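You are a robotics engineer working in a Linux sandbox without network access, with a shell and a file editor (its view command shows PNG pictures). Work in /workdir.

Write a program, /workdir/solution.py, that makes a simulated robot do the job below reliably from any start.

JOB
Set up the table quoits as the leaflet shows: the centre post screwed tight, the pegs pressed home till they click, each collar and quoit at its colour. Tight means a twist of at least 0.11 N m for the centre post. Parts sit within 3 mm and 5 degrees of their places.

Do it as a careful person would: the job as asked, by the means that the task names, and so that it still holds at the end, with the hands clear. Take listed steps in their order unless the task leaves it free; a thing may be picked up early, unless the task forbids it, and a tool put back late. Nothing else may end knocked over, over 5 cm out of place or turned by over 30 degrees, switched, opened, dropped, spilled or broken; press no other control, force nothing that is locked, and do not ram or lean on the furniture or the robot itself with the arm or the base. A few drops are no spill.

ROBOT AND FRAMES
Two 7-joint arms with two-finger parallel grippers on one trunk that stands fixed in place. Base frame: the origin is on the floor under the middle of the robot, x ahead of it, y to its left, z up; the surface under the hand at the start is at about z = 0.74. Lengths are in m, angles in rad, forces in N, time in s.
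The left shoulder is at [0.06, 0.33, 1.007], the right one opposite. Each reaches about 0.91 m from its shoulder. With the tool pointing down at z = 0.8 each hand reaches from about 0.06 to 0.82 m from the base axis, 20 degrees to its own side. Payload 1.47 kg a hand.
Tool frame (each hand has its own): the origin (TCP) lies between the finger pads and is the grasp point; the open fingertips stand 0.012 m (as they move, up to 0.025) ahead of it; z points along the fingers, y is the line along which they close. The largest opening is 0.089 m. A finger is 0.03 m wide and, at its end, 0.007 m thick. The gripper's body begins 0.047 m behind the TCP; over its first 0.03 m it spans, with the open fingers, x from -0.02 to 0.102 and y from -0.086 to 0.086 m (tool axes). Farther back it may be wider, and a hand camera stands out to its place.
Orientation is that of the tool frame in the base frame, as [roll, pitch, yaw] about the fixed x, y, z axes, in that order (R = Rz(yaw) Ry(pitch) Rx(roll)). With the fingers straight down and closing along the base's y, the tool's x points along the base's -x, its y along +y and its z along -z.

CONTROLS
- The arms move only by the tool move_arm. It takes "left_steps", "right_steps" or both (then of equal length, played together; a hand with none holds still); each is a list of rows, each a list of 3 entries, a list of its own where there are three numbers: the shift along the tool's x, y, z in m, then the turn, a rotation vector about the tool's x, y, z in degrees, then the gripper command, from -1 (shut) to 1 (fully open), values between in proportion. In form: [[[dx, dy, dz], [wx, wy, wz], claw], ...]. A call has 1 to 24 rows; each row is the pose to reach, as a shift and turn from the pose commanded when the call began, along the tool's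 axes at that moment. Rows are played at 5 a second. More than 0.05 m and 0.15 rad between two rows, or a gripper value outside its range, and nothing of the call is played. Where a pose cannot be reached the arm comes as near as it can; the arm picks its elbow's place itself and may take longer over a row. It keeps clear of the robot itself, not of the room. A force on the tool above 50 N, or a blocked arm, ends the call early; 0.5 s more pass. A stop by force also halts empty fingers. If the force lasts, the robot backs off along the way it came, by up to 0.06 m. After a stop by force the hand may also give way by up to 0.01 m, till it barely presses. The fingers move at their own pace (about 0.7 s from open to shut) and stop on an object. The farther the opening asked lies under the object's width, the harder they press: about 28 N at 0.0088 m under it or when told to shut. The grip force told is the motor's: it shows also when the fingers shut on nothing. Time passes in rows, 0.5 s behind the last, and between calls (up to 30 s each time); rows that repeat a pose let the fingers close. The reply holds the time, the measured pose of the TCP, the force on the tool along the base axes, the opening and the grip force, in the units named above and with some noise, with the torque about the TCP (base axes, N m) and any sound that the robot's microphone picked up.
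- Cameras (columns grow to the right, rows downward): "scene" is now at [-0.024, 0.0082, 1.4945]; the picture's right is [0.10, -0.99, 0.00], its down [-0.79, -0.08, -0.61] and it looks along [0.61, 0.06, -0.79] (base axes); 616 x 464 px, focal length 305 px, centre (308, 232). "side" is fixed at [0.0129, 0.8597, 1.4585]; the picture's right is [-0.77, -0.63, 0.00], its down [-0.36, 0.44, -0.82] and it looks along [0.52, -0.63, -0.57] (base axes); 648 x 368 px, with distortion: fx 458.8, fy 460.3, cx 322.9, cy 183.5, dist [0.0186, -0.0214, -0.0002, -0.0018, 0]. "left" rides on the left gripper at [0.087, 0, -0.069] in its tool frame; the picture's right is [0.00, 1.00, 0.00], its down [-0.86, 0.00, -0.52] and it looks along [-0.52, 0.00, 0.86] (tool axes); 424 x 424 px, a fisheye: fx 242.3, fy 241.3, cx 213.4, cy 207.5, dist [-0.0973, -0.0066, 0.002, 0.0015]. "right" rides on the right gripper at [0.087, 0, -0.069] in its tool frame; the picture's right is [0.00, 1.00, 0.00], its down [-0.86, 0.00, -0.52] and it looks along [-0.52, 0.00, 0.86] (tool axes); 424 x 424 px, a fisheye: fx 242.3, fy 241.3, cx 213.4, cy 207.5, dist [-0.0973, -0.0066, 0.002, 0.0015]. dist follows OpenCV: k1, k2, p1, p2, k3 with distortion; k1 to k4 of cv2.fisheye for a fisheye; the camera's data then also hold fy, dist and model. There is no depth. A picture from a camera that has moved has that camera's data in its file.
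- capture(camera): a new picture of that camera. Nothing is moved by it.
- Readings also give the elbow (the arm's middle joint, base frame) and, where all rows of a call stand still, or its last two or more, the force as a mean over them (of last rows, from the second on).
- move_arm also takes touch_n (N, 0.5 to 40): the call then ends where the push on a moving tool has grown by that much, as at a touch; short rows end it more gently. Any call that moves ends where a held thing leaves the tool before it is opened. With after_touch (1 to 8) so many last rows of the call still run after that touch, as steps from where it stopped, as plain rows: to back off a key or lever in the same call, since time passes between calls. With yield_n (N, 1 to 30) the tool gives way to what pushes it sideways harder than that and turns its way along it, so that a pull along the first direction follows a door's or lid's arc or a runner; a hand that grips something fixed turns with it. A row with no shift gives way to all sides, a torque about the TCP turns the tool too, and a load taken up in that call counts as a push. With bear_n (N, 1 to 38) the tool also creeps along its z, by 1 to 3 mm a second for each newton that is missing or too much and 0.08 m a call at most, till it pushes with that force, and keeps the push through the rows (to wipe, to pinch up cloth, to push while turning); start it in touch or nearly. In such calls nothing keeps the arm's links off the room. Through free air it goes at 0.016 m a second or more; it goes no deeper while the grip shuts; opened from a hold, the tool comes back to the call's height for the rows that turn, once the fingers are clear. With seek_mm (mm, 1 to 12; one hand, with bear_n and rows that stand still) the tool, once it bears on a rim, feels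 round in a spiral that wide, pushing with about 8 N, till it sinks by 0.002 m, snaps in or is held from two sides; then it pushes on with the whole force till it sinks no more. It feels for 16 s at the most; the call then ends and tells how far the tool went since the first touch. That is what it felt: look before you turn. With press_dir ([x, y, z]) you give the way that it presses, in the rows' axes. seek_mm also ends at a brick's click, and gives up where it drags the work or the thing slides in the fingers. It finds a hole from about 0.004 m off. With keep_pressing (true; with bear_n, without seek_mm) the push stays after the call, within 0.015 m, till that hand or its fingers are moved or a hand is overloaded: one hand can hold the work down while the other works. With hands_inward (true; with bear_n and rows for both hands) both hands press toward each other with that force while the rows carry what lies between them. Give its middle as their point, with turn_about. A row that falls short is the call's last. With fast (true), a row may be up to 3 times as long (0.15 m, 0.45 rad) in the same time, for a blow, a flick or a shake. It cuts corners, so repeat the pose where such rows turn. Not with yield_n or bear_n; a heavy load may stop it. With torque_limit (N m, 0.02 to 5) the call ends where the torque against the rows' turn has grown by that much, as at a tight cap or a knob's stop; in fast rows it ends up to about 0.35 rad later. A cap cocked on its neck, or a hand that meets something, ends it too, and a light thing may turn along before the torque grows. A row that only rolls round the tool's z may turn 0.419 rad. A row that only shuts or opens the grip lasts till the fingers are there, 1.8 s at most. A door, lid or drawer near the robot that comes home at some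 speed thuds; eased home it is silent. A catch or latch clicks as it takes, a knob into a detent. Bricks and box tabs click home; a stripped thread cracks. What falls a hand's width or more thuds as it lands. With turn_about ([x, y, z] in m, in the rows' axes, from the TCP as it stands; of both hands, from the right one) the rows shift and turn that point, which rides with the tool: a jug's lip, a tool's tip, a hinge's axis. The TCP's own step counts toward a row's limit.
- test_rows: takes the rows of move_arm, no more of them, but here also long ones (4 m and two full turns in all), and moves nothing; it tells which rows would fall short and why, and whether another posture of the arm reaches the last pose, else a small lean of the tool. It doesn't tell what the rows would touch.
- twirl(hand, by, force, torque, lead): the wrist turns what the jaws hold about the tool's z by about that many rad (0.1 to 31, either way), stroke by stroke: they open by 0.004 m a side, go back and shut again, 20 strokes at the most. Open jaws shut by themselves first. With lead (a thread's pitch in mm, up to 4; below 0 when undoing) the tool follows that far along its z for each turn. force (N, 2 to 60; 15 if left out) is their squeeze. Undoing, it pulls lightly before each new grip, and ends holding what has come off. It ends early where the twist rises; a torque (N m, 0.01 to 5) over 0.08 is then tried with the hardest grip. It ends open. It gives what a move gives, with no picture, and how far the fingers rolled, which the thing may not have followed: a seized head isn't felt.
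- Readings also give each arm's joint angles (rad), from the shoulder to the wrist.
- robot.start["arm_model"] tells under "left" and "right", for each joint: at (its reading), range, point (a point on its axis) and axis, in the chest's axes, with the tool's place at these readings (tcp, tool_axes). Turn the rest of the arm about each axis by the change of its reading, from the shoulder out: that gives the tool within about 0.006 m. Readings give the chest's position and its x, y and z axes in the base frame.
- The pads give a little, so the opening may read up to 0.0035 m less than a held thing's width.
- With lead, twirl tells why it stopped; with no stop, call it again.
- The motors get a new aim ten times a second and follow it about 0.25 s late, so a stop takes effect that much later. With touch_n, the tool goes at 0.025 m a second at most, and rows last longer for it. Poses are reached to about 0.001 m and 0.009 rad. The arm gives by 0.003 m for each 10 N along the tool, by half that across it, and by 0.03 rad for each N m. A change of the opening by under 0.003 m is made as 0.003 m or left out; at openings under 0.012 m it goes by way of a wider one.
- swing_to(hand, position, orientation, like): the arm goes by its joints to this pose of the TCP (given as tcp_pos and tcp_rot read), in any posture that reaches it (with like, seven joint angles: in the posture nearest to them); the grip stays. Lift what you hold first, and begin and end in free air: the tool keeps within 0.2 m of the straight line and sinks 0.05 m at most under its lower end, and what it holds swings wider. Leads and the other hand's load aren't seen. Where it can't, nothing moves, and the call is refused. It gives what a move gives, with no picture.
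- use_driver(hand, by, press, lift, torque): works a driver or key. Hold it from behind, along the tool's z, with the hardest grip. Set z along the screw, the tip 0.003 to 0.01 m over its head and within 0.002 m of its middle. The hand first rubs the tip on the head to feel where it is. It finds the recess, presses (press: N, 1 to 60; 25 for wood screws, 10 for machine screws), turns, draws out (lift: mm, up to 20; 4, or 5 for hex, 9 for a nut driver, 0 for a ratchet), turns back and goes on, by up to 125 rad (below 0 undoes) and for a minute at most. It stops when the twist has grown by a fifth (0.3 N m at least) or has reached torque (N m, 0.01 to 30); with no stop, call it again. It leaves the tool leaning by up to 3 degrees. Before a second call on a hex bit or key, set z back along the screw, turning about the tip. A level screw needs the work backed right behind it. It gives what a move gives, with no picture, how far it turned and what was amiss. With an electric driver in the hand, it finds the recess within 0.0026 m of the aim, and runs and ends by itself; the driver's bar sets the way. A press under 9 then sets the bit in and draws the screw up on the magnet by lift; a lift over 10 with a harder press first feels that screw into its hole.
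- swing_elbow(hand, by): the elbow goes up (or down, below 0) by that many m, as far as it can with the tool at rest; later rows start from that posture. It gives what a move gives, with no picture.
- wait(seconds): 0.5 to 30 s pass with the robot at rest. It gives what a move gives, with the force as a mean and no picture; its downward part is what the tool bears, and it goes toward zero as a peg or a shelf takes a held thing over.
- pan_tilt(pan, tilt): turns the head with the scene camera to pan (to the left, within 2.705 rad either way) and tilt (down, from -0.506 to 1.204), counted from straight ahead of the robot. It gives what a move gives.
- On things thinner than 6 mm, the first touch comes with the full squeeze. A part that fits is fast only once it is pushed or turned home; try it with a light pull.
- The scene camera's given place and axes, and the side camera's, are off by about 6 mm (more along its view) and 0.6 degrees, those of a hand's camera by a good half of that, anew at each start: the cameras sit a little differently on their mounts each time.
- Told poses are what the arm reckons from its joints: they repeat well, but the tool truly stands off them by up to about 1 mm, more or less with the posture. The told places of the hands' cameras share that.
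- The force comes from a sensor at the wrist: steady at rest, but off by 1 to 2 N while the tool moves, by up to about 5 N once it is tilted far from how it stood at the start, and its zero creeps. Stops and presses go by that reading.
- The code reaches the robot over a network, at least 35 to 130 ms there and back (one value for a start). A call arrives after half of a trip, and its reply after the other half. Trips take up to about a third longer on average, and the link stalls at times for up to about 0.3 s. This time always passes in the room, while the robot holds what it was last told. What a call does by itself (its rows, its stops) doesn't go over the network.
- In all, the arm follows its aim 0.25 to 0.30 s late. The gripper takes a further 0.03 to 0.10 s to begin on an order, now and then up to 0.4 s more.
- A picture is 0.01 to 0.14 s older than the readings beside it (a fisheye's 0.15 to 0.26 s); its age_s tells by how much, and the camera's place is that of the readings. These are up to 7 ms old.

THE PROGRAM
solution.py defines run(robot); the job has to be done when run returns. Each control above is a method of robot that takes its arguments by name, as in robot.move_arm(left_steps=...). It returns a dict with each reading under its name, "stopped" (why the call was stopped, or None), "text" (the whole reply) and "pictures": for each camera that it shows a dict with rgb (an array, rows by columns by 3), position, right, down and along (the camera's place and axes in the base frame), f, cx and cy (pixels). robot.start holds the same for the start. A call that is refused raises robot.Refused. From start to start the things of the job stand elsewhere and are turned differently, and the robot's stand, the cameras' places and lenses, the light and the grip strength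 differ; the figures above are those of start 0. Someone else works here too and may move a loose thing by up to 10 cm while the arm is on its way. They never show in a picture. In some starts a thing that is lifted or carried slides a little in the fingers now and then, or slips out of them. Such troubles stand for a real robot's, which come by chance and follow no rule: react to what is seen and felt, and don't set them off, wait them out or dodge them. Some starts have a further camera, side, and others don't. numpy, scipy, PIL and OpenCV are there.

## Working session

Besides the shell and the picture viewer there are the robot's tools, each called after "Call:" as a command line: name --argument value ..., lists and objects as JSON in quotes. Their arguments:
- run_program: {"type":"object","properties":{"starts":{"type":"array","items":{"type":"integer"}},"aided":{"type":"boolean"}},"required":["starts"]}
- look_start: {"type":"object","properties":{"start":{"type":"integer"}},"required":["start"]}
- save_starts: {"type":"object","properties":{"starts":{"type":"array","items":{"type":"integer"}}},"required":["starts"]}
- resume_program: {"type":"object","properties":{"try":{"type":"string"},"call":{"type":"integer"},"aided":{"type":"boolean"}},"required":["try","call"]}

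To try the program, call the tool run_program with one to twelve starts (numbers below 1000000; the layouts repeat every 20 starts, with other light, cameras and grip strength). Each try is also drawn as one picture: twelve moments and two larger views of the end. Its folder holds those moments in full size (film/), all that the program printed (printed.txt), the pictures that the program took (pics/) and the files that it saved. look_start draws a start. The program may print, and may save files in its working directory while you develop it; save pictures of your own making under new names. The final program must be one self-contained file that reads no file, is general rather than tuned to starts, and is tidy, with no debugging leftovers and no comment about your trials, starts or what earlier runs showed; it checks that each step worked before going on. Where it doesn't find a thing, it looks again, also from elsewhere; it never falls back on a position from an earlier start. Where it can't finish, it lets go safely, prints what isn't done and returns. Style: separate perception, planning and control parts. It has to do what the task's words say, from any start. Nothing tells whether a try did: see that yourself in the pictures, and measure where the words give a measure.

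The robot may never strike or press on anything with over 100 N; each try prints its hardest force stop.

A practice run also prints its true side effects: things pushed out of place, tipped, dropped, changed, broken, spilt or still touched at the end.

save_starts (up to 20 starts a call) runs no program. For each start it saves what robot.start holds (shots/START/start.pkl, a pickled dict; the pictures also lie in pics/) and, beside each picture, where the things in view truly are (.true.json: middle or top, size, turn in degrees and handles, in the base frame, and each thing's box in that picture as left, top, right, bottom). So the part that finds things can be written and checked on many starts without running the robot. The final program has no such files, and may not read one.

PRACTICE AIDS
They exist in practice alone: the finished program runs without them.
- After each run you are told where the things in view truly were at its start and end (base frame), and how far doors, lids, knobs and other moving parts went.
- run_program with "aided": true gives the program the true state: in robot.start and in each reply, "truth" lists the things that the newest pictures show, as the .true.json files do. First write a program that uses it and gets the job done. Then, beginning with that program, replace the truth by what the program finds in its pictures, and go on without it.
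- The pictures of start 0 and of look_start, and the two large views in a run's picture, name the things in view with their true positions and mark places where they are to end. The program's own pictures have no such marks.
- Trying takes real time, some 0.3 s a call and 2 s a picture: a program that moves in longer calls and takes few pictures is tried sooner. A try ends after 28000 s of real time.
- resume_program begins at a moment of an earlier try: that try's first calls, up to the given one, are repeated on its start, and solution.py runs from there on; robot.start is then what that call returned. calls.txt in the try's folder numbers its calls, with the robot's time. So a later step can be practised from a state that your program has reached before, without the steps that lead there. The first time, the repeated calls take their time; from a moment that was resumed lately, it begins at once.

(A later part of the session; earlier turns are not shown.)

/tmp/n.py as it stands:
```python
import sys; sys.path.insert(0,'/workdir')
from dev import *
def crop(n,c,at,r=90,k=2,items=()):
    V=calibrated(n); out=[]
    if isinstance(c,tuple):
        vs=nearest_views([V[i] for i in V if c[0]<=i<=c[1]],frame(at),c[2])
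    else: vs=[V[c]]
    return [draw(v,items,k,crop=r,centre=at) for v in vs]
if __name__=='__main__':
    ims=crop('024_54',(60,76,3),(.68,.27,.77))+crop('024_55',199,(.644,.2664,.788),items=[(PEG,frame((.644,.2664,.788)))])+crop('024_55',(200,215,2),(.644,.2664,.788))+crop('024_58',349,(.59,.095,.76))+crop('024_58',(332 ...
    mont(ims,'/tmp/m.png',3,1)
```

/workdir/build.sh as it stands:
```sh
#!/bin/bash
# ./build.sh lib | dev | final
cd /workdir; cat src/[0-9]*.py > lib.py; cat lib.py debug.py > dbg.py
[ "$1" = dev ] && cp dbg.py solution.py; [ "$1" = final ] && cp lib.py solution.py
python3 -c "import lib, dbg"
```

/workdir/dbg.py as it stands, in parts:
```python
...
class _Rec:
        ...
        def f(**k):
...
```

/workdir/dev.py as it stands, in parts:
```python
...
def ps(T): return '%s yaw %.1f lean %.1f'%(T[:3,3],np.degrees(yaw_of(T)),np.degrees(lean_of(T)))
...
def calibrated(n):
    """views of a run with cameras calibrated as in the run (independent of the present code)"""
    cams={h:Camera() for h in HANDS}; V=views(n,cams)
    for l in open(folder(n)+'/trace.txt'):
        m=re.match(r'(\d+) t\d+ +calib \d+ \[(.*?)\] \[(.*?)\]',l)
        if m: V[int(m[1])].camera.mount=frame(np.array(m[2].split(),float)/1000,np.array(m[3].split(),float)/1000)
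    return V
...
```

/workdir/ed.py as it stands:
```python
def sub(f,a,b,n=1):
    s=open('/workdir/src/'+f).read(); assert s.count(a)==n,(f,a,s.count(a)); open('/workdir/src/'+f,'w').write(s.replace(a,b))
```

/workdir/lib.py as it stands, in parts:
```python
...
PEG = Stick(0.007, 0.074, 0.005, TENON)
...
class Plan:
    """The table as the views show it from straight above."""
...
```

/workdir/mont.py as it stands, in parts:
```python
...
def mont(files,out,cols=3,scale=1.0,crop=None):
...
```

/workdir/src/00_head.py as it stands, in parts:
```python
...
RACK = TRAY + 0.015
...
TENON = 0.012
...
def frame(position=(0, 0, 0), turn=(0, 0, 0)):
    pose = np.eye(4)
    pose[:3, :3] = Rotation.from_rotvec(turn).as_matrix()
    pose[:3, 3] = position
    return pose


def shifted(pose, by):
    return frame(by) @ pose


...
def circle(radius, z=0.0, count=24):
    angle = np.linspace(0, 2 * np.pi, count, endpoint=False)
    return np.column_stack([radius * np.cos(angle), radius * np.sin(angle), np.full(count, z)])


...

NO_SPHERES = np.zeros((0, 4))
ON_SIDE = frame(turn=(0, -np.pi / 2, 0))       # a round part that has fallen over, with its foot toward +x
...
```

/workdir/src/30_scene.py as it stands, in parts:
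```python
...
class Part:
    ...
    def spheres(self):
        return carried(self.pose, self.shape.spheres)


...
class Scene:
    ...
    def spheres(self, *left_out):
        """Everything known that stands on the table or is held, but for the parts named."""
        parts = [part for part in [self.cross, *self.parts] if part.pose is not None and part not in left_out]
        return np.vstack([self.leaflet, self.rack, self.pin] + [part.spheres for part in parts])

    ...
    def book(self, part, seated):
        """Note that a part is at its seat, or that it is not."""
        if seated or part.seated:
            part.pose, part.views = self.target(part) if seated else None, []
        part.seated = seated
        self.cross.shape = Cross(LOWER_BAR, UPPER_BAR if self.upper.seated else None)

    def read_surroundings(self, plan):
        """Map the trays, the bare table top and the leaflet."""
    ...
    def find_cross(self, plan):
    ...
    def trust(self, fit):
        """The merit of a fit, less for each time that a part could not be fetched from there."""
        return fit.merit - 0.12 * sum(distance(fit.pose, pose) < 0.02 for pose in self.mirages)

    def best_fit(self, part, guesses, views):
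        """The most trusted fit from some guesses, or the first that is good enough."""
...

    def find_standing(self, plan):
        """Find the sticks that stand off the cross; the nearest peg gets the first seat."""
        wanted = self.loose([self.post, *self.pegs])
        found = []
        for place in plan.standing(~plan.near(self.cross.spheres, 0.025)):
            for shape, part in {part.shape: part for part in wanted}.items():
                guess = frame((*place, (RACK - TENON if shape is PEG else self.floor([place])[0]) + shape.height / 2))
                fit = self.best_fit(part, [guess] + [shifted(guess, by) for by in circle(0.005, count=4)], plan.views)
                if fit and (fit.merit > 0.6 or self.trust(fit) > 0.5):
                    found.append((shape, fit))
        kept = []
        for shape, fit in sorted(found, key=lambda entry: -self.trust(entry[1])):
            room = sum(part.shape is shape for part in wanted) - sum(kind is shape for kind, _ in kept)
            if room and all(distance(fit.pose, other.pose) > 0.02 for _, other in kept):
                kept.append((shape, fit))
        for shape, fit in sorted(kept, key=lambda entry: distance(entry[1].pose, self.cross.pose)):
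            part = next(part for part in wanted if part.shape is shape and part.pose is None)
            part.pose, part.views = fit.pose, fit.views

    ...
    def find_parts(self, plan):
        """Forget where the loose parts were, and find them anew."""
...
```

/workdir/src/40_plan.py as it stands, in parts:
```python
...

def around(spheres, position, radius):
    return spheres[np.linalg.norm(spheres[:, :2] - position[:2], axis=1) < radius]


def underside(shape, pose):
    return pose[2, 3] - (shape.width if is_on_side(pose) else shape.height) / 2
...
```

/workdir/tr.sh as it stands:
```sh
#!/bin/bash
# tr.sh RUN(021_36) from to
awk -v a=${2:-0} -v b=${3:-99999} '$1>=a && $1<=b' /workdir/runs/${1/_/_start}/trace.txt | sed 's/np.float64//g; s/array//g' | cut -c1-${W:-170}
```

Call:
run_program --starts '[61,59,64,65,66,67,68,69]' --aided true

```text
start 61: the program ran to its end; ended at 1100 s after 596 calls; force stops 0; side effects: none; picture: runs/026_start61/film.png
truly, at the start (base frame, m): lower cross bar middle [0.655, 0.0, 0.757], turned -90.0 degrees; upper cross bar middle [0.737, 0.463, 0.756], turned -92.0 degrees; red collar middle [0.605, 0.264, 0.754], turned -90.0 degrees; red quoit middle [0.729, -0.421, 0.753], turned -8.0 degrees; blue collar middle [0.659, 0.507, 0.746], turned -65.0 degrees; blue quoit middle [0.493, -0.274, 0.753], turned -95.0 degrees; yellow collar middle [0.582, 0.208, 0.754], turned -113.0 degrees; yellow quoit middle [0.623, -0.363, 0.753], turned -82.0 degrees; green collar middle [0.604, 0.318, 0.754], turned -90.0 degrees; green quoit middle [0.51, -0.364, 0.753], turned -139.0 degrees; white collar middle [0.627, 0.372, 0.754], turned 28.0 degrees; white quoit middle [0.603, -0.254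, 0.753], turned 96.0 degrees; centre post middle [0.69, 0.213, 0.79], turned -90.0 degrees; peg middle [0.688, 0.418, 0.788], turned -90.0 degrees; peg middle [0.689, 0.368, 0.788], turned -90.0 degrees; peg middle [0.689, 0.318, 0.788], turned -90.0 degrees
truly, at the end (base frame, m): lower cross bar middle [0.652, 0.002, 0.757], turned -91.0 degrees; upper cross bar middle [0.652, 0.002, 0.75], turned -1.0 degrees; red collar middle [0.653, 0.092, 0.767], turned -100.0 degrees; red quoit middle [0.652, 0.092, 0.766], turned 3.0 degrees; blue collar middle [0.65, -0.088, 0.767], turned -144.0 degrees; blue quoit middle [0.651, -0.088, 0.766], turned -86.0 degrees; yellow collar middle [0.562, 0.003, 0.766], turned -124.0 degrees; yellow quoit middle [0.562, 0.004, 0.765], turned -52.0 degrees; green collar middle [0.742, 0.001, 0.766], turned -63.0 degrees; green quoit middle [0.742, 0.001, 0.765], turned 150.0 degrees; white collar middle [0.652, 0.002, 0.766], turned -15.0 degrees; white quoit middle [0.651, 0.002, 0.766], turned -4.0 degrees; centre post middle [0.652, 0.002, 0.802], turned -128.0 degrees; peg middle [0.653, 0.092, 0.785], turned -6.0 degrees; peg middle [0.562, 0.003, 0.786], turned -170.0 degrees; peg middle [0.742, 0.001, 0.786], turned -157.0 degrees
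Setback while trying to put in the peg for red: the peg for red left the fingers.
Setback while trying to put in the peg for red: the peg for red does not seem to be at its place.
The table quoits are set up.
calls 596 t 1099.7 cpu 77

start 59: the program ran to its end; ended at 912 s after 501 calls; force stops 0; side effects: none; picture: runs/026_start59/film.png
truly, at the start (base frame, m): lower cross bar middle [0.655, 0.1, 0.757], turned -90.0 degrees; upper cross bar middle [0.448, 0.242, 0.75], turned 93.0 degrees; red collar middle [0.563, 0.365, 0.754], turned -56.0 degrees; red quoit middle [0.639, -0.382, 0.752], turned 155.0 degrees; blue collar middle [0.62, 0.655, 0.746], turned 142.0 degrees; blue quoit middle [0.488, -0.125, 0.753], turned -72.0 degrees; yellow collar middle [0.591, 0.299, 0.754], turned 3.0 degrees; yellow quoit middle [0.656, -0.241, 0.753], turned -165.0 degrees; green collar middle [0.636, 0.409, 0.754], turned -86.0 degrees; green quoit middle [0.467, -0.258, 0.753], turned -70.0 degrees; white collar middle [0.61, 0.469, 0.754], turned -90.0 degrees; white quoit middle [0.588, -0.142, 0.753], turned 56.0 degrees; centre post middle [0.695, 0.31, 0.79], turned -90.0 degrees; peg middle [0.695, 0.515, 0.788], turned -90.0 degrees; peg middle [0.695, 0.465, 0.788], turned -90.0 degrees; peg middle [0.695, 0.415, 0.788], turned -90.0 degrees
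truly, at the end (base frame, m): lower cross bar middle [0.656, 0.093, 0.757], turned -93.0 degrees; upper cross bar middle [0.657, 0.093, 0.75], turned -3.0 degrees; red collar middle [0.662, 0.182, 0.767], turned -71.0 degrees; red quoit middle [0.661, 0.183, 0.766], turned 151.0 degrees; blue collar middle [0.652, 0.003, 0.767], turned 83.0 degrees; blue quoit middle [0.651, 0.001, 0.766], turned -56.0 degrees; yellow collar middle [0.567, 0.097, 0.766], turned -20.0 degrees; yellow quoit middle [0.567, 0.097, 0.765], turned -139.0 degrees; green collar middle [0.746, 0.087, 0.766], turned 151.0 degrees; green quoit middle [0.746, 0.087, 0.765], turned -104.0 degrees; white collar middle [0.656, 0.093, 0.766], turned -131.0 degrees; white quoit middle [0.657, 0.091, 0.766], turned 82.0 degrees; centre post middle [0.656, 0.093, 0.802], turned -131.0 degrees; peg middle [0.662, 0.182, 0.785], turned -127.0 degrees; peg middle [0.567, 0.097, 0.785], turned -163.0 degrees; peg middle [0.747, 0.087, 0.786], turned -163.0 degrees
The table quoits are set up.
calls 501 t 911.5 cpu 42

start 64: the program ran to its end; ended at 929 s after 532 calls; force stops 0; side effects: none; picture: runs/026_start64/film.png
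truly, at the start (base frame, m): lower cross bar middle [0.605, 0.05, 0.757], turned -90.0 degrees; upper cross bar middle [0.437, 0.39, 0.756], turned -105.0 degrees; red collar middle [0.577, 0.307, 0.754], turned -97.0 degrees; red quoit middle [0.587, -0.359, 0.753], turned -46.0 degrees; blue collar middle [0.636, 0.572, 0.746], turned 79.0 degrees; blue quoit middle [0.515, -0.18, 0.753], turned -89.0 degrees; yellow collar middle [0.571, 0.254, 0.754], turned -97.0 degrees; yellow quoit middle [0.606, -0.264, 0.753], turned -89.0 degrees; green collar middle [0.584, 0.361, 0.754], turned -97.0 degrees; green quoit middle [0.43, -0.205, 0.751], turned 40.0 degrees; white collar middle [0.59, 0.414, 0.754], turned -97.0 degrees; white quoit middle [0.605, -0.179, 0.753], turned -89.0 degrees; centre post middle [0.656, 0.246, 0.79], turned -97.0 degrees; peg middle [0.68, 0.45, 0.788], turned -97.0 degrees; peg middle [0.674, 0.4, 0.788], turned -97.0 degrees; peg middle [0.668, 0.351, 0.788], turned -97.0 degrees
truly, at the end (base frame, m): lower cross bar middle [0.601, 0.048, 0.757], turned -89.0 degrees; upper cross bar middle [0.601, 0.048, 0.75], turned 1.0 degrees; red collar middle [0.6, 0.137, 0.767], turned -116.0 degrees; red quoit middle [0.598, 0.138, 0.766], turned 84.0 degrees; blue collar middle [0.603, -0.042, 0.767], turned 23.0 degrees; blue quoit middle [0.602, -0.043, 0.766], turned -76.0 degrees; yellow collar middle [0.512, 0.046, 0.766], turned -166.0 degrees; yellow quoit middle [0.511, 0.047, 0.765], turned -89.0 degrees; green collar middle [0.691, 0.049, 0.766], turned 73.0 degrees; green quoit middle [0.691, 0.048, 0.765], turned -90.0 degrees; white collar middle [0.602, 0.047, 0.766], turned -148.0 degrees; white quoit middle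 [0.601, 0.046, 0.766], turned 31.0 degrees; centre post middle [0.601, 0.048, 0.802], turned -133.0 degrees; peg middle [0.6, 0.137, 0.785], turned -126.0 degrees; peg middle [0.511, 0.046, 0.785], turned -165.0 degrees; peg middle [0.691, 0.049, 0.785], turned 164.0 degrees
The table quoits are set up.
calls 532 t 929.3 cpu 45

start 65: the program ran to its end; ended at 917 s after 512 calls; force stops 0; side effects: none; picture: runs/026_start65/film.png
truly, at the start (base frame, m): lower cross bar middle [0.655, 0.1, 0.757], turned -90.0 degrees; upper cross bar middle [0.471, 0.402, 0.756], turned -93.0 degrees; red collar middle [0.651, 0.36, 0.754], turned -126.0 degrees; red quoit middle [0.671, -0.302, 0.753], turned -8.0 degrees; blue collar middle [0.592, 0.542, 0.754], turned -73.0 degrees; blue quoit middle [0.529, -0.139, 0.753], turned 105.0 degrees; yellow collar middle [0.637, 0.286, 0.754], turned 86.0 degrees; yellow quoit middle [0.649, -0.217, 0.753], turned -92.0 degrees; green collar middle [0.614, 0.415, 0.754], turned -90.0 degrees; green quoit middle [0.5, -0.248, 0.753], turned -40.0 degrees; white collar middle [0.614, 0.469, 0.754], turned -90.0 degrees; white quoit middle [0.677, -0.132, 0.753], turned 117.0 degrees; centre post middle [0.699, 0.309, 0.79], turned -90.0 degrees; peg middle [0.699, 0.514, 0.788], turned -90.0 degrees; peg middle [0.699, 0.464, 0.788], turned -90.0 degrees; peg middle [0.699, 0.414, 0.788], turned -90.0 degrees
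truly, at the end (base frame, m): lower cross bar middle [0.651, 0.098, 0.757], turned -90.0 degrees; upper cross bar middle [0.651, 0.097, 0.75], turned -1.0 degrees; red collar middle [0.652, 0.187, 0.767], turned -135.0 degrees; red quoit middle [0.653, 0.188, 0.766], turned 110.0 degrees; blue collar middle [0.651, 0.008, 0.767], turned -125.0 degrees; blue quoit middle [0.651, 0.007, 0.766], turned 114.0 degrees; yellow collar middle [0.561, 0.098, 0.766], turned 65.0 degrees; yellow quoit middle [0.561, 0.098, 0.765], turned -71.0 degrees; green collar middle [0.741, 0.097, 0.766], turned 140.0 degrees; green quoit middle [0.741, 0.096, 0.765], turned -42.0 degrees; white collar middle [0.652, 0.098, 0.766], turned -127.0 degrees; white quoit middle [0.651, 0.098, 0.766], turned 116.0 degrees; centre post middle [0.651, 0.098, 0.802], turned -128.0 degrees; peg middle [0.652, 0.187, 0.785], turned -123.0 degrees; peg middle [0.561, 0.098, 0.785], turned -160.0 degrees; peg middle [0.741, 0.096, 0.785], turned 170.0 degrees
Setback while trying to put on the yellow quoit: the yellow quoit is not where it was.
The table quoits are set up.
calls 512 t 917.2 cpu 48

start 66: the program ran to its end; ended at 885 s after 513 calls; force stops 0; side effects: none; picture: runs/026_start66/film.png
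truly, at the start (base frame, m): lower cross bar middle [0.605, 0.1, 0.757], turned -90.0 degrees; upper cross bar middle [0.475, 0.415, 0.758], turned -90.0 degrees; red collar middle [0.56, 0.361, 0.754], turned -90.0 degrees; red quoit middle [0.64, -0.392, 0.745], turned 91.0 degrees; blue collar middle [0.506, 0.595, 0.746], turned 39.0 degrees; blue quoit middle [0.495, -0.104, 0.753], turned 24.0 degrees; yellow collar middle [0.604, 0.307, 0.754], turned 150.0 degrees; yellow quoit middle [0.603, -0.231, 0.753], turned 3.0 degrees; green collar middle [0.56, 0.415, 0.754], turned -90.0 degrees; green quoit middle [0.404, -0.208, 0.75], turned -126.0 degrees; white collar middle [0.56, 0.469, 0.754], turned -90.0 degrees; white quoit middle [0.589, -0.102, 0.753], turned 37.0 degrees; centre post middle [0.645, 0.31, 0.79], turned -90.0 degrees; peg middle [0.645, 0.515, 0.788], turned -90.0 degrees; peg middle [0.645, 0.465, 0.788], turned -90.0 degrees; peg middle [0.645, 0.415, 0.788], turned -90.0 degrees
truly, at the end (base frame, m): lower cross bar middle [0.602, 0.106, 0.757], turned -90.0 degrees; upper cross bar middle [0.602, 0.106, 0.75], turned 0.0 degrees; red collar middle [0.603, 0.196, 0.767], turned -100.0 degrees; red quoit middle [0.603, 0.197, 0.766], turned -159.0 degrees; blue collar middle [0.601, 0.016, 0.767], turned -25.0 degrees; blue quoit middle [0.601, 0.015, 0.766], turned 34.0 degrees; yellow collar middle [0.512, 0.106, 0.766], turned 127.0 degrees; yellow quoit middle [0.513, 0.107, 0.765], turned 33.0 degrees; green collar middle [0.691, 0.106, 0.766], turned -171.0 degrees; green quoit middle [0.693, 0.105, 0.765], turned -158.0 degrees; white collar middle [0.602, 0.107, 0.766], turned -128.0 degrees; white quoit middle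 [0.602, 0.106, 0.766], turned 163.0 degrees; centre post middle [0.602, 0.106, 0.802], turned -129.0 degrees; peg middle [0.603, 0.196, 0.786], turned -121.0 degrees; peg middle [0.513, 0.106, 0.785], turned -170.0 degrees; peg middle [0.692, 0.106, 0.785], turned -171.0 degrees
Setback while trying to put on the blue collar: the blue collar is not where it was.
The table quoits are set up.
calls 513 t 885.1 cpu 49

start 67: the program ran to its end; ended at 939 s after 524 calls; force stops 0; side effects: none; picture: runs/026_start67/film.png
truly, at the start (base frame, m): lower cross bar middle [0.605, 0.05, 0.757], turned -90.0 degrees; upper cross bar middle [0.438, 0.38, 0.758], turned -97.0 degrees; red collar middle [0.601, 0.312, 0.754], turned -20.0 degrees; red quoit middle [0.594, -0.389, 0.753], turned -160.0 degrees; blue collar middle [0.623, 0.572, 0.746], turned -174.0 degrees; blue quoit middle [0.487, -0.272, 0.753], turned 77.0 degrees; yellow collar middle [0.603, 0.247, 0.754], turned 158.0 degrees; yellow quoit middle [0.581, -0.294, 0.753], turned -93.0 degrees; green collar middle [0.573, 0.371, 0.754], turned 156.0 degrees; green quoit middle [0.456, -0.359, 0.753], turned 95.0 degrees; white collar middle [0.56, 0.419, 0.754], turned -90.0 degrees; white quoit middle [0.619, -0.216, 0.753], turned -30.0 degrees; centre post middle [0.645, 0.26, 0.79], turned -90.0 degrees; peg middle [0.645, 0.465, 0.788], turned -90.0 degrees; peg middle [0.645, 0.415, 0.788], turned -90.0 degrees; peg middle [0.645, 0.365, 0.788], turned -90.0 degrees
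truly, at the end (base frame, m): lower cross bar middle [0.604, 0.056, 0.757], turned -90.0 degrees; upper cross bar middle [0.603, 0.055, 0.75], turned 0.0 degrees; red collar middle [0.604, 0.145, 0.767], turned -42.0 degrees; red quoit middle [0.604, 0.145, 0.766], turned -32.0 degrees; blue collar middle [0.603, -0.034, 0.767], turned 129.0 degrees; blue quoit middle [0.605, -0.035, 0.766], turned 97.0 degrees; yellow collar middle [0.513, 0.056, 0.766], turned 136.0 degrees; yellow quoit middle [0.515, 0.056, 0.765], turned -64.0 degrees; green collar middle [0.694, 0.055, 0.766], turned -178.0 degrees; green quoit middle [0.694, 0.054, 0.765], turned -124.0 degrees; white collar middle [0.604, 0.055, 0.766], turned -135.0 degrees; white quoit middle [0.605, 0.055, 0.766], turned 111.0 degrees; centre post middle [0.604, 0.056, 0.802], turned -129.0 degrees; peg middle [0.604, 0.145, 0.785], turned -121.0 degrees; peg middle [0.513, 0.055, 0.785], turned -168.0 degrees; peg middle [0.693, 0.055, 0.785], turned -158.0 degrees
The table quoits are set up.
calls 524 t 939.4 cpu 45

start 68: the program ran to its end; ended at 857 s after 480 calls; force stops 0; side effects: none; picture: runs/026_start68/film.png
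truly, at the start (base frame, m): lower cross bar middle [0.605, 0.1, 0.757], turned -90.0 degrees; upper cross bar middle [0.437, 0.508, 0.758], turned 103.0 degrees; red collar middle [0.537, 0.361, 0.754], turned -95.0 degrees; red quoit middle [0.536, -0.326, 0.753], turned 135.0 degrees; blue collar middle [0.632, 0.609, 0.746], turned -86.0 degrees; blue quoit middle [0.487, -0.121, 0.753], turned 142.0 degrees; yellow collar middle [0.502, 0.286, 0.754], turned -131.0 degrees; yellow quoit middle [0.603, -0.205, 0.753], turned -86.0 degrees; green collar middle [0.542, 0.415, 0.754], turned -95.0 degrees; green quoit middle [0.429, -0.248, 0.753], turned 76.0 degrees; white collar middle [0.546, 0.468, 0.754], turned -95.0 degrees; white quoit middle [0.575, -0.104, 0.753], turned 75.0 degrees; centre post middle [0.618, 0.303, 0.79], turned -95.0 degrees; peg middle [0.635, 0.507, 0.788], turned -95.0 degrees; peg middle [0.631, 0.457, 0.788], turned -95.0 degrees; peg middle [0.627, 0.407, 0.788], turned -95.0 degrees
truly, at the end (base frame, m): lower cross bar middle [0.598, 0.105, 0.757], turned -94.0 degrees; upper cross bar middle [0.598, 0.105, 0.75], turned -4.0 degrees; red collar middle [0.605, 0.194, 0.767], turned -110.0 degrees; red quoit middle [0.605, 0.195, 0.766], turned 100.0 degrees; blue collar middle [0.592, 0.015, 0.767], turned -145.0 degrees; blue quoit middle [0.592, 0.017, 0.766], turned 157.0 degrees; yellow collar middle [0.509, 0.111, 0.766], turned -142.0 degrees; yellow quoit middle [0.51, 0.112, 0.765], turned -51.0 degrees; green collar middle [0.688, 0.099, 0.766], turned 80.0 degrees; green quoit middle [0.686, 0.099, 0.765], turned 2.0 degrees; white collar middle [0.598, 0.105, 0.766], turned -137.0 degrees; white quoit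 middle [0.599, 0.106, 0.766], turned 98.0 degrees; centre post middle [0.598, 0.105, 0.802], turned -137.0 degrees; peg middle [0.605, 0.195, 0.785], turned -129.0 degrees; peg middle [0.509, 0.111, 0.785], turned -177.0 degrees; peg middle [0.688, 0.099, 0.785], turned 141.0 degrees
The table quoits are set up.
calls 480 t 856.6 cpu 45

start 69: the program ran to its end; ended at 835 s after 491 calls; force stops 0; side effects: none; picture: runs/026_start69/film.png
truly, at the start (base frame, m): lower cross bar middle [0.605, 0.05, 0.757], turned -90.0 degrees; upper cross bar middle [0.581, 0.581, 0.75], turned -2.0 degrees; red collar middle [0.602, 0.336, 0.754], turned 93.0 degrees; red quoit middle [0.633, -0.412, 0.751], turned 126.0 degrees; blue collar middle [0.501, 0.459, 0.754], turned -145.0 degrees; blue quoit middle [0.492, -0.167, 0.753], turned -179.0 degrees; yellow collar middle [0.574, 0.229, 0.754], turned 46.0 degrees; yellow quoit middle [0.611, -0.303, 0.753], turned 124.0 degrees; green collar middle [0.521, 0.358, 0.754], turned -153.0 degrees; green quoit middle [0.489, -0.256, 0.753], turned 17.0 degrees; white collar middle [0.585, 0.403, 0.754], turned -17.0 degrees; white quoit middle [0.622, -0.157, 0.753], turned -77.0 degrees; centre post middle [0.646, 0.253, 0.79], turned -87.0 degrees; peg middle [0.634, 0.457, 0.788], turned -87.0 degrees; peg middle [0.637, 0.407, 0.788], turned -87.0 degrees; peg middle [0.64, 0.357, 0.788], turned -87.0 degrees
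truly, at the end (base frame, m): lower cross bar middle [0.6, 0.046, 0.757], turned -91.0 degrees; upper cross bar middle [0.599, 0.046, 0.75], turned -1.0 degrees; red collar middle [0.601, 0.136, 0.767], turned 72.0 degrees; red quoit middle [0.601, 0.136, 0.766], turned -156.0 degrees; blue collar middle [0.598, -0.044, 0.767], turned 172.0 degrees; blue quoit middle [0.598, -0.045, 0.766], turned -160.0 degrees; yellow collar middle [0.509, 0.047, 0.766], turned 35.0 degrees; yellow quoit middle [0.51, 0.048, 0.765], turned 163.0 degrees; green collar middle [0.689, 0.044, 0.766], turned 77.0 degrees; green quoit middle [0.689, 0.044, 0.765], turned 47.0 degrees; white collar middle [0.6, 0.046, 0.766], turned -49.0 degrees; white quoit middle [0.599, 0.045, 0.766], turned -57.0 degrees; centre post middle [0.6, 0.046, 0.802], turned -127.0 degrees; peg middle [0.601, 0.136, 0.785], turned -119.0 degrees; peg middle [0.509, 0.047, 0.785], turned -168.0 degrees; peg middle [0.689, 0.044, 0.785], turned -168.0 degrees
The table quoits are set up.
calls 491 t 835.1 cpu 41
```

```bash
cd /workdir && grep -n "peg for red" runs/026_start61/trace.txt | sed 's/np.float64//g; s/array//g; s/  */ /g' | cut -c1-170 | tail -32; grep -h "seated.*quoit" runs/02[56]_*/trace.txt | sed 's/.*seated//' | python3 -c "
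import sys,re,numpy as np
o=[np.hypot(*map(float,re.search(r'\[(.*?)\]',l)[1].split()[:2])) for l in sys.stdin]
print(len(o),np.percentile(o,[50,90,98,100]))"; grep -h "seated.*False" runs/026_*/trace.txt | cut -c1-150
```

```text
267:303 t566 track peg for red True [0.6774 0.3993 0.7909] y-0.0 l0.2 m0.93/189 2 | err [-9.6 -0.7 -9.1] y-91.0 T0
270:307 t572 INHAND peg for red [ 9.5 -0.2 -9.5 -0.2] F [-0.1, 0.3, -0.6]
271:308 t572 held peg for red [0. 0. 0.] 0.36 0.32 /15 true [ 9.5 -0.2 -9.5 -0.2] at [0.68 0.4 0.83 0.17 0. 0. ]
272:310 t578 held peg for red [ 0. -0. -0.] 0.40 0.40 /16 true [ 9.5 -0.2 -9.5 -0.2] at [ 0.65 0.09 0.92 -0.37 0. 0. ]
274:315 t584 held peg for red [ 0. -0. 0.] 0.32 0.36 /16 true [ 9.5 -0.2 -9.5 -0.2] at [ 0.65 0.09 0.83 -0.37 0. 0. ]
289:329 t601 seated peg for red False 1 [0.7 2. 0.7] l4.5 m0.41/92 | -
290:329 t601 SETBACK the peg for red does not seem to be at its place
291:331 t608 SURVEY peg for red
295:347 t639 found peg for red [0.6125 0.1036 0.7594] y168.9 l75.2 | err [1.5 0.6 2.4] y-108.0 T108
307:347 t639 transfer peg for red None dt 0.0
308:347 t639 RELAY peg for red
309:347 t639 transfer peg for red ('left', ([ 0.48 , 0.112, 0.767, -1.571, -1.012, -0. ]), 0.026, (1.02)) dt 0.2
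310:347 t639 transfer peg for red ('right', ([ 0.627, 0.101, 0.785, -0.178, -0.074, -0.391]), 0.026, (2.19)) dt 0.1
311:347 t639 FETCH peg for red
312:347 t639 transfer peg for red ('right', ([ 0.627, 0.101, 0.785, -0.178, -0.074, -0.391]), 0.026, (2.19)) dt 0.1
313:350 t669 track peg for red True [0.6104 0.1037 0.7584] y169.2 l111.2 m0.85/368 3 | err [-0.6 0.7 1.4] y-108.0 T108
314:350 t669 transfer peg for red ('right', ([ 0.587, 0.108, 0.77 , 2.973, -0.069, -0.363]), 0.026, (1.01)) dt 0.1
316:354 t678 track peg for red True [0.6114 0.1035 0.7569] y169.1 l108.5 m0.83/365 3 | err [ 0.4 0.5 -0.1] y-108.0 T108
319:358 t685 INHAND peg for red [ 0.4 0.3 -0.1 -0.5] F [0.2, -0.6, 0.1]
320:359 t685 held peg for red [ 0. -0. 0.] 0.68 0.64 /18 true [ 0.4 0.3 -0.1 -0.5] at [ 0.59 0.11 0.79 2.96 -0.06 -0.32]
323:362 t694 SLIDE peg for red [-10. -0.2 -1.4 0.1] F [-0.2, -0.6, 1.0]
326:364 t697 transfer peg for red ('left', ([ 0.48 , 0.112, 0.767, -1.571, -1.012, -0. ]), 0.026, (1.02)) dt 0.1
327:364 t697 FETCH peg for red
328:364 t697 transfer peg for red ('left', ([ 0.48 , 0.112, 0.767, -1.571, -1.012, -0. ]), 0.026, (1.02)) dt 0.2
330:368 t708 track peg for red True [0.4786 0.0706 0.747 ] y-84.3 l90.0 m0.86/128 1 | err [-0.4 -0.4 -0. ] y180.0 T90
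331:368 t708 transfer peg for red ('left', ([ 0.479, 0.102, 0.767, -1.574, -1.012, 0.003]), 0.026, (1.02)) dt 0.1
333:371 t712 track peg for red True [0.4786 0.0714 0.747 ] y-91.6 l90.0 m0.82/256 2 | err [-0.4 0.4 -0. ] y180.0 T90
336:375 t718 INHAND peg for red [ 0.4 -0.5 0.4 -0.1] F [-0.1, 0.1, -1.1]
337:376 t718 held peg for red [-0. 0. 0.] 1.00 1.00 /37 true [ 0.4 -0.5 0.4 -0.1] at [ 0.48 0.1 0.79 -1.57 -1.01 0. ]
338:379 t726 held peg for red [0. 0. 0.] 0.59 0.70 /37 true [ 0.4 -0.5 0.4 -0.1] at [ 0.67 0.11 0.93 1.02 -0.48 0.29]
340:381 t728 held peg for red [ 0. -0. 0.] 0.37 0.39 /38 true [ 0.4 -0.5 0.4 -0.1] at [ 0.66 0.11 0.84 1.03 -0.48 0.29]
354:393 t743 seated peg for red True 1 [-0. 0. 3.4] l0.2 m0.76/93 | err [-0.8 0.5 3.4] y-6.0 T0
137 [0.82462113 1.64980585 2.00085479 2.41660919]
329 t601   seated peg for red False 1 [0.7 2.  0.7] l4.5 m0.41/92 | -
487 t852   seated white quoit False 1 [ 1.  -1.9  0. ] l0.0 m0.99/102 | err [ 0.2  1.  -0.5] y111.0 T0
```

```bash
cd /workdir && W=190 ./tr.sh 026_61 262 304 | grep -v "found.*\(collar\|quoit\)" | sed 's/  */ /g'; python3 - <<'E'
import sys; sys.path.insert(0,'/tmp')
from n import *
at=(.685,.40,.80)
ims=crop('026_61',(270,295,2),at,60,3)+crop('026_61',303,at,90,2)+crop('026_61',308,(.68,.4,.81),90,2)+crop('026_61',329,(.65,.09,.78),90,2)+crop('026_61',(335,347,1),(.62,.1,.76),60,3)
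mont(ims,'/tmp/m.png',3,1)
E
```

```text
262 t489 . l [0.563, 0.0023, 0.8125] F [-1.3, 1.1, 11.1] Tz -0.01 w 0.014 
263 t490 . l [0.5624, 0.0024, 0.8118] F [0.3, 1.1, 13.3] Tz -0.01 w 0.014 
264 t491 . l [0.5625, 0.0027, 0.8089] F [0.7, -0.5, 12.6] Tz 0.0 w 0.014 ['heard: snap']
265 t492 . l [0.5623, 0.003, 0.8089] F [2.1, -1.2, 2.7] Tz -0.01 w 0.014 
266 t494 . l [0.5621, 0.0034, 0.8087] F [0.8, 0.1, 2.6] Tz -0.01 w 0.014 
267 t495 . l [0.5626, 0.0036, 0.8087] F [0.9, 0.0, -1.7] Tz -0.04 w 0.014 
268 t496 . l [0.5625, 0.0035, 0.81] F [0.5, 0.2, -0.1] Tz -0.01 w 0.0256 
270 t498 cross True [0.6519 0.0024 0.75 ] y-1.1 l0.0 m0.80/312 | err [-0.1 0.4 -0. ] y-91.0 T0
270 t498 seated peg for yellow True 1 [-0.7 0.4 0.5] l0.4 m0.97/92 | err [-0.8 0.7 -0.5] y-170.0 T1
270 t498 transfer peg for red ('left', ([ 0.688, 0.419, 0.81 , 0.175, -0. , -0.001]), 0.026, (0.0)) dt 0.1
270 t498 FETCH peg for red
270 t498 transfer peg for red ('left', ([ 0.688, 0.419, 0.81 , 0.175, -0. , -0.001]), 0.026, (0.0)) dt 0.1
272 t502 track peg for red True [0.6885 0.419 0.7882] y-0.0 l0.3 m0.89/278 3 | err [0.5 0. 0.2] y-90.0 T0
272 t502 transfer peg for red ('left', ([ 0.688, 0.419, 0.81 , 0.175, 0.001, -0.004]), 0.026, (0.0)) dt 0.1
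273 t503 . l [0.6895, 0.4185, 0.885] F [0.5, 0.3, 0.2] Tz 0.0 w 0.026 
275 t505 track peg for red True [0.688 0.4189 0.7883] y-0.0 l0.4 m0.94/283 3 | err [ 0. -0.1 0.3] y-90.0 T0
277 t509 . l {'touch_n': 4} [0.6881, 0.419, 0.8113] F [0.3, 0.0, 0.0] Tz 0.0 w 0.026 
278 t510 . l [0.6881, 0.4189, 0.8114] F [0.3, 0.0, 0.2] Tz 0.0 w 0.014 
279 t512 INHAND peg for red [-0.2 -0.2 0.3 -0.6] F [0.5, 0.3, -0.1]
280 t512 held peg for red [ 0. 0. -0.] 0.60 0.60 /16 true [-0.2 -0.2 0.3 -0.6] at [ 0.69 0.42 0.83 0.17 0.01 -0.01]
281 t514 . l [0.6809, 0.3541, 0.9182] F [0.2, 0.4, -0.2] Tz 0.01 w 0.0 ['stopped in row 9 (left hand): the held thing left the tool; the commanded pose is now the measured one']
281 t514 SETBACK the peg for red left the fingers
282 t515 . l [0.6811, 0.3538, 0.9183] F [0.2, 0.5, -0.1] Tz 0.01 w 0.012 
283 t519 SURVEY peg for red
298 t548 cross True [0.6527 0.0022 0.75 ] y-1.3 l0.0 m0.79/345 | err [ 0.7 0.2 -0. ] y-91.0 T0
298 t548 leaflet [ 0.829 -0.2217 0.74 ] [0.929 0.241 1.02 ] trays 0.141
298 t548 found peg for red [0.6872 0.4013 0.7889] y0.0 l0.1 | err [ 0.2 1.3 -11.1] y-91.0 T0
298 t548 dt 5.1
298 t548 transfer peg for red ('left', ([ 0.687, 0.401, 0.811, 0.175, -0.001, -0. ]), 0.026, (0.0)) dt 0.1
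298 t548 FETCH peg for red
298 t548 transfer peg for red ('left', ([ 0.687, 0.401, 0.811, 0.175, -0.001, -0. ]), 0.026, (0.0)) dt 0.1
300 t562 track peg for red True [0.6787 0.3994 0.7892] y0.0 l0.0 m0.64/275 1 | err [ -8.3 -0.6 -10.8] y-91.0 T0
300 t562 transfer peg for red ('left', ([ 0.679, 0.399, 0.811, 0.175, 0. , -0. ]), 0.026, (0.0)) dt 0.1
301 t564 . l [0.6872, 0.4012, 0.8823] F [0.4, 0.3, -0.5] Tz 0.0 w 0.0256 
303 t566 track peg for red True [0.6774 0.3993 0.7909] y-0.0 l0.2 m0.93/189 2 | err [-9.6 -0.7 -9.1] y-91.0 T0
```

View /tmp/m.png

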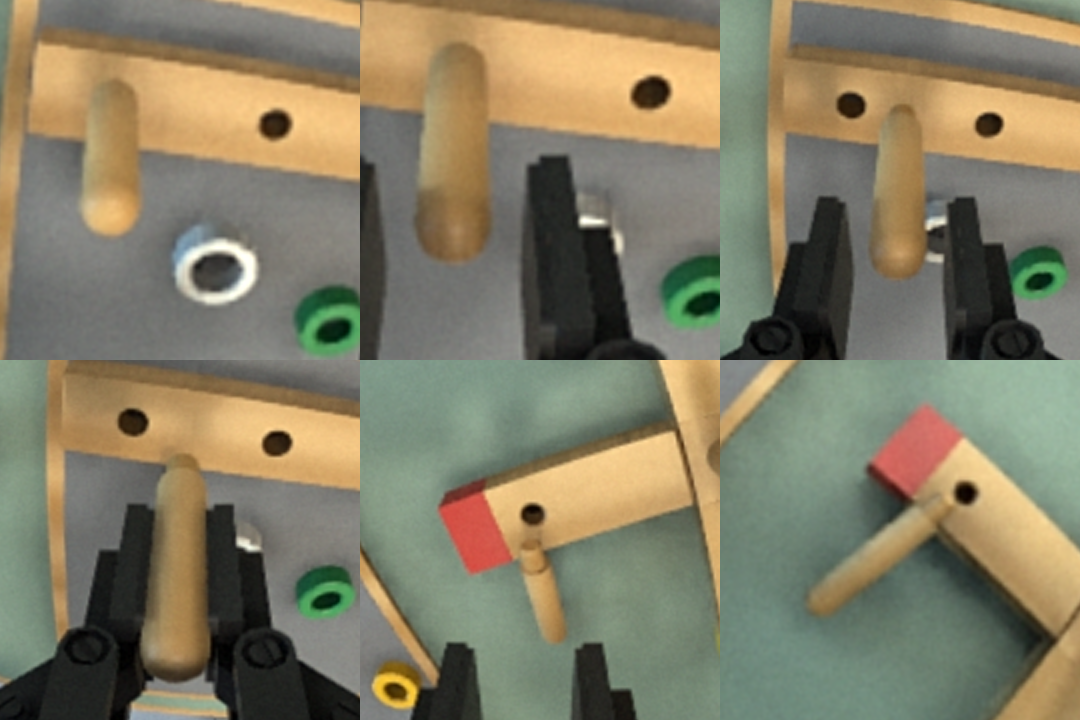

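```bash
cd /workdir && python3 - <<'E'
from ed import sub
sub('30_scene.py','''                guess = frame((*place, (RACK - TENON if shape is PEG else self.floor([place])[0]) + shape.height / 2))
                fit = self.best_fit(part, [guess] + [shifted(guess, by) for by in circle(0.005, count=4)], plan.views)
                if fit and (fit.merit > 0.6 or self.trust(fit) > 0.5):
                    found.append((shape, fit))
''','''                for foot in self.footings(shape, place):
                    guess = frame((*place, foot + shape.height / 2))
                    guesses = [guess] + [shifted(guess, by) for by in circle(0.005, count=4)]
                    fit = self.best_fit(part, guesses, plan.views)
                    if fit and (fit.merit > 0.6 or self.trust(fit) > 0.5):
                        found.append((shape, fit))
''')
sub('30_scene.py','''    def find_standing(self, plan):''','''    def footings(self, shape, place):
        """The heights at which the foot of an upright stick may be; one that was dropped can stand on the rack."""
        floor = self.floor([place])[0]
        if not len(self.rack):
            return [RACK - TENON if shape is PEG else floor]
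        if not len(around(self.rack, place, 0.008)):
            return [floor]
        return [RACK - TENON, RACK] if shape is PEG else [RACK]

    def find_standing(self, plan):''')
sub('40_plan.py','''def around(spheres, position, radius):
    return spheres[np.linalg.norm(spheres[:, :2] - position[:2], axis=1) < radius]


''','')
sub('00_head.py','''NO_SPHERES = np''','''def around(spheres, position, radius):
    return spheres[np.linalg.norm(spheres[:, :2] - position[:2], axis=1) < radius]


NO_SPHERES = np''')
E
./build.sh dev; cat > /tmp/w3.py <<'E'
import sys; sys.path.insert(0,'/tmp')
from n import *
V=calibrated('026_61'); ks=sorted(V); first=[V[i] for i in ks[:7]]
P=Plan(first); S=Scene(); S.read_surroundings(P); S.find_cross(P); S.find_parts(P)
print([ps(p.pose) for p in S.pegs])
for p in [S.upper,S.post]+S.pegs[:3]: S.book(p,True)
vs=[V[i] for i in ks if 283<=i<=298]; P=Plan(vs); S.find_cross(P); S.find_parts(P); print(ps(S.pegs[3].pose))
p=S.pegs[3]
for z in (RACK-TENON,RACK):
    g=frame((.687,.401,z+.037)); f=S.best_fit(p,[g],vs); print(z,f and (ps(f.pose),f.match,f.merit))
# a peg in its hole
P=Plan(first); S=Scene(); S.read_surroundings(P); S.find_cross(P); S.find_parts(P)
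for p in S.pegs:
  print([ (lambda f:f and round(f.merit,2))(S.best_fit(p,[shifted(p.pose,(0,0,dz))],first)) for dz in (0,.012)])
E
python3 /tmp/w3.py
```

```text
['[0.689  0.2691 0.7883] yaw -0.0 lean 0.0', '[0.6886 0.3191 0.7881] yaw -0.0 lean 0.1', '[0.689  0.3691 0.7881] yaw 0.0 lean 0.1', '[0.6884 0.4193 0.7879] yaw 0.0 lean 0.1']
[0.6871 0.4012 0.8   ] yaw 0.0 lean 0.0
0.751 ('[0.6872 0.4013 0.7889] yaw 0.0 lean 0.1', 0.832, np.float64(0.7863675853624529))
0.763 ('[0.6871 0.4012 0.8   ] yaw 0.0 lean 0.0', 0.8877005347593583, np.float64(0.842192631749599))
[np.float64(0.91), np.float64(0.65)]
[np.float64(0.93), np.float64(0.74)]
[np.float64(0.87), None]
[np.float64(0.85), np.float64(0.67)]
```

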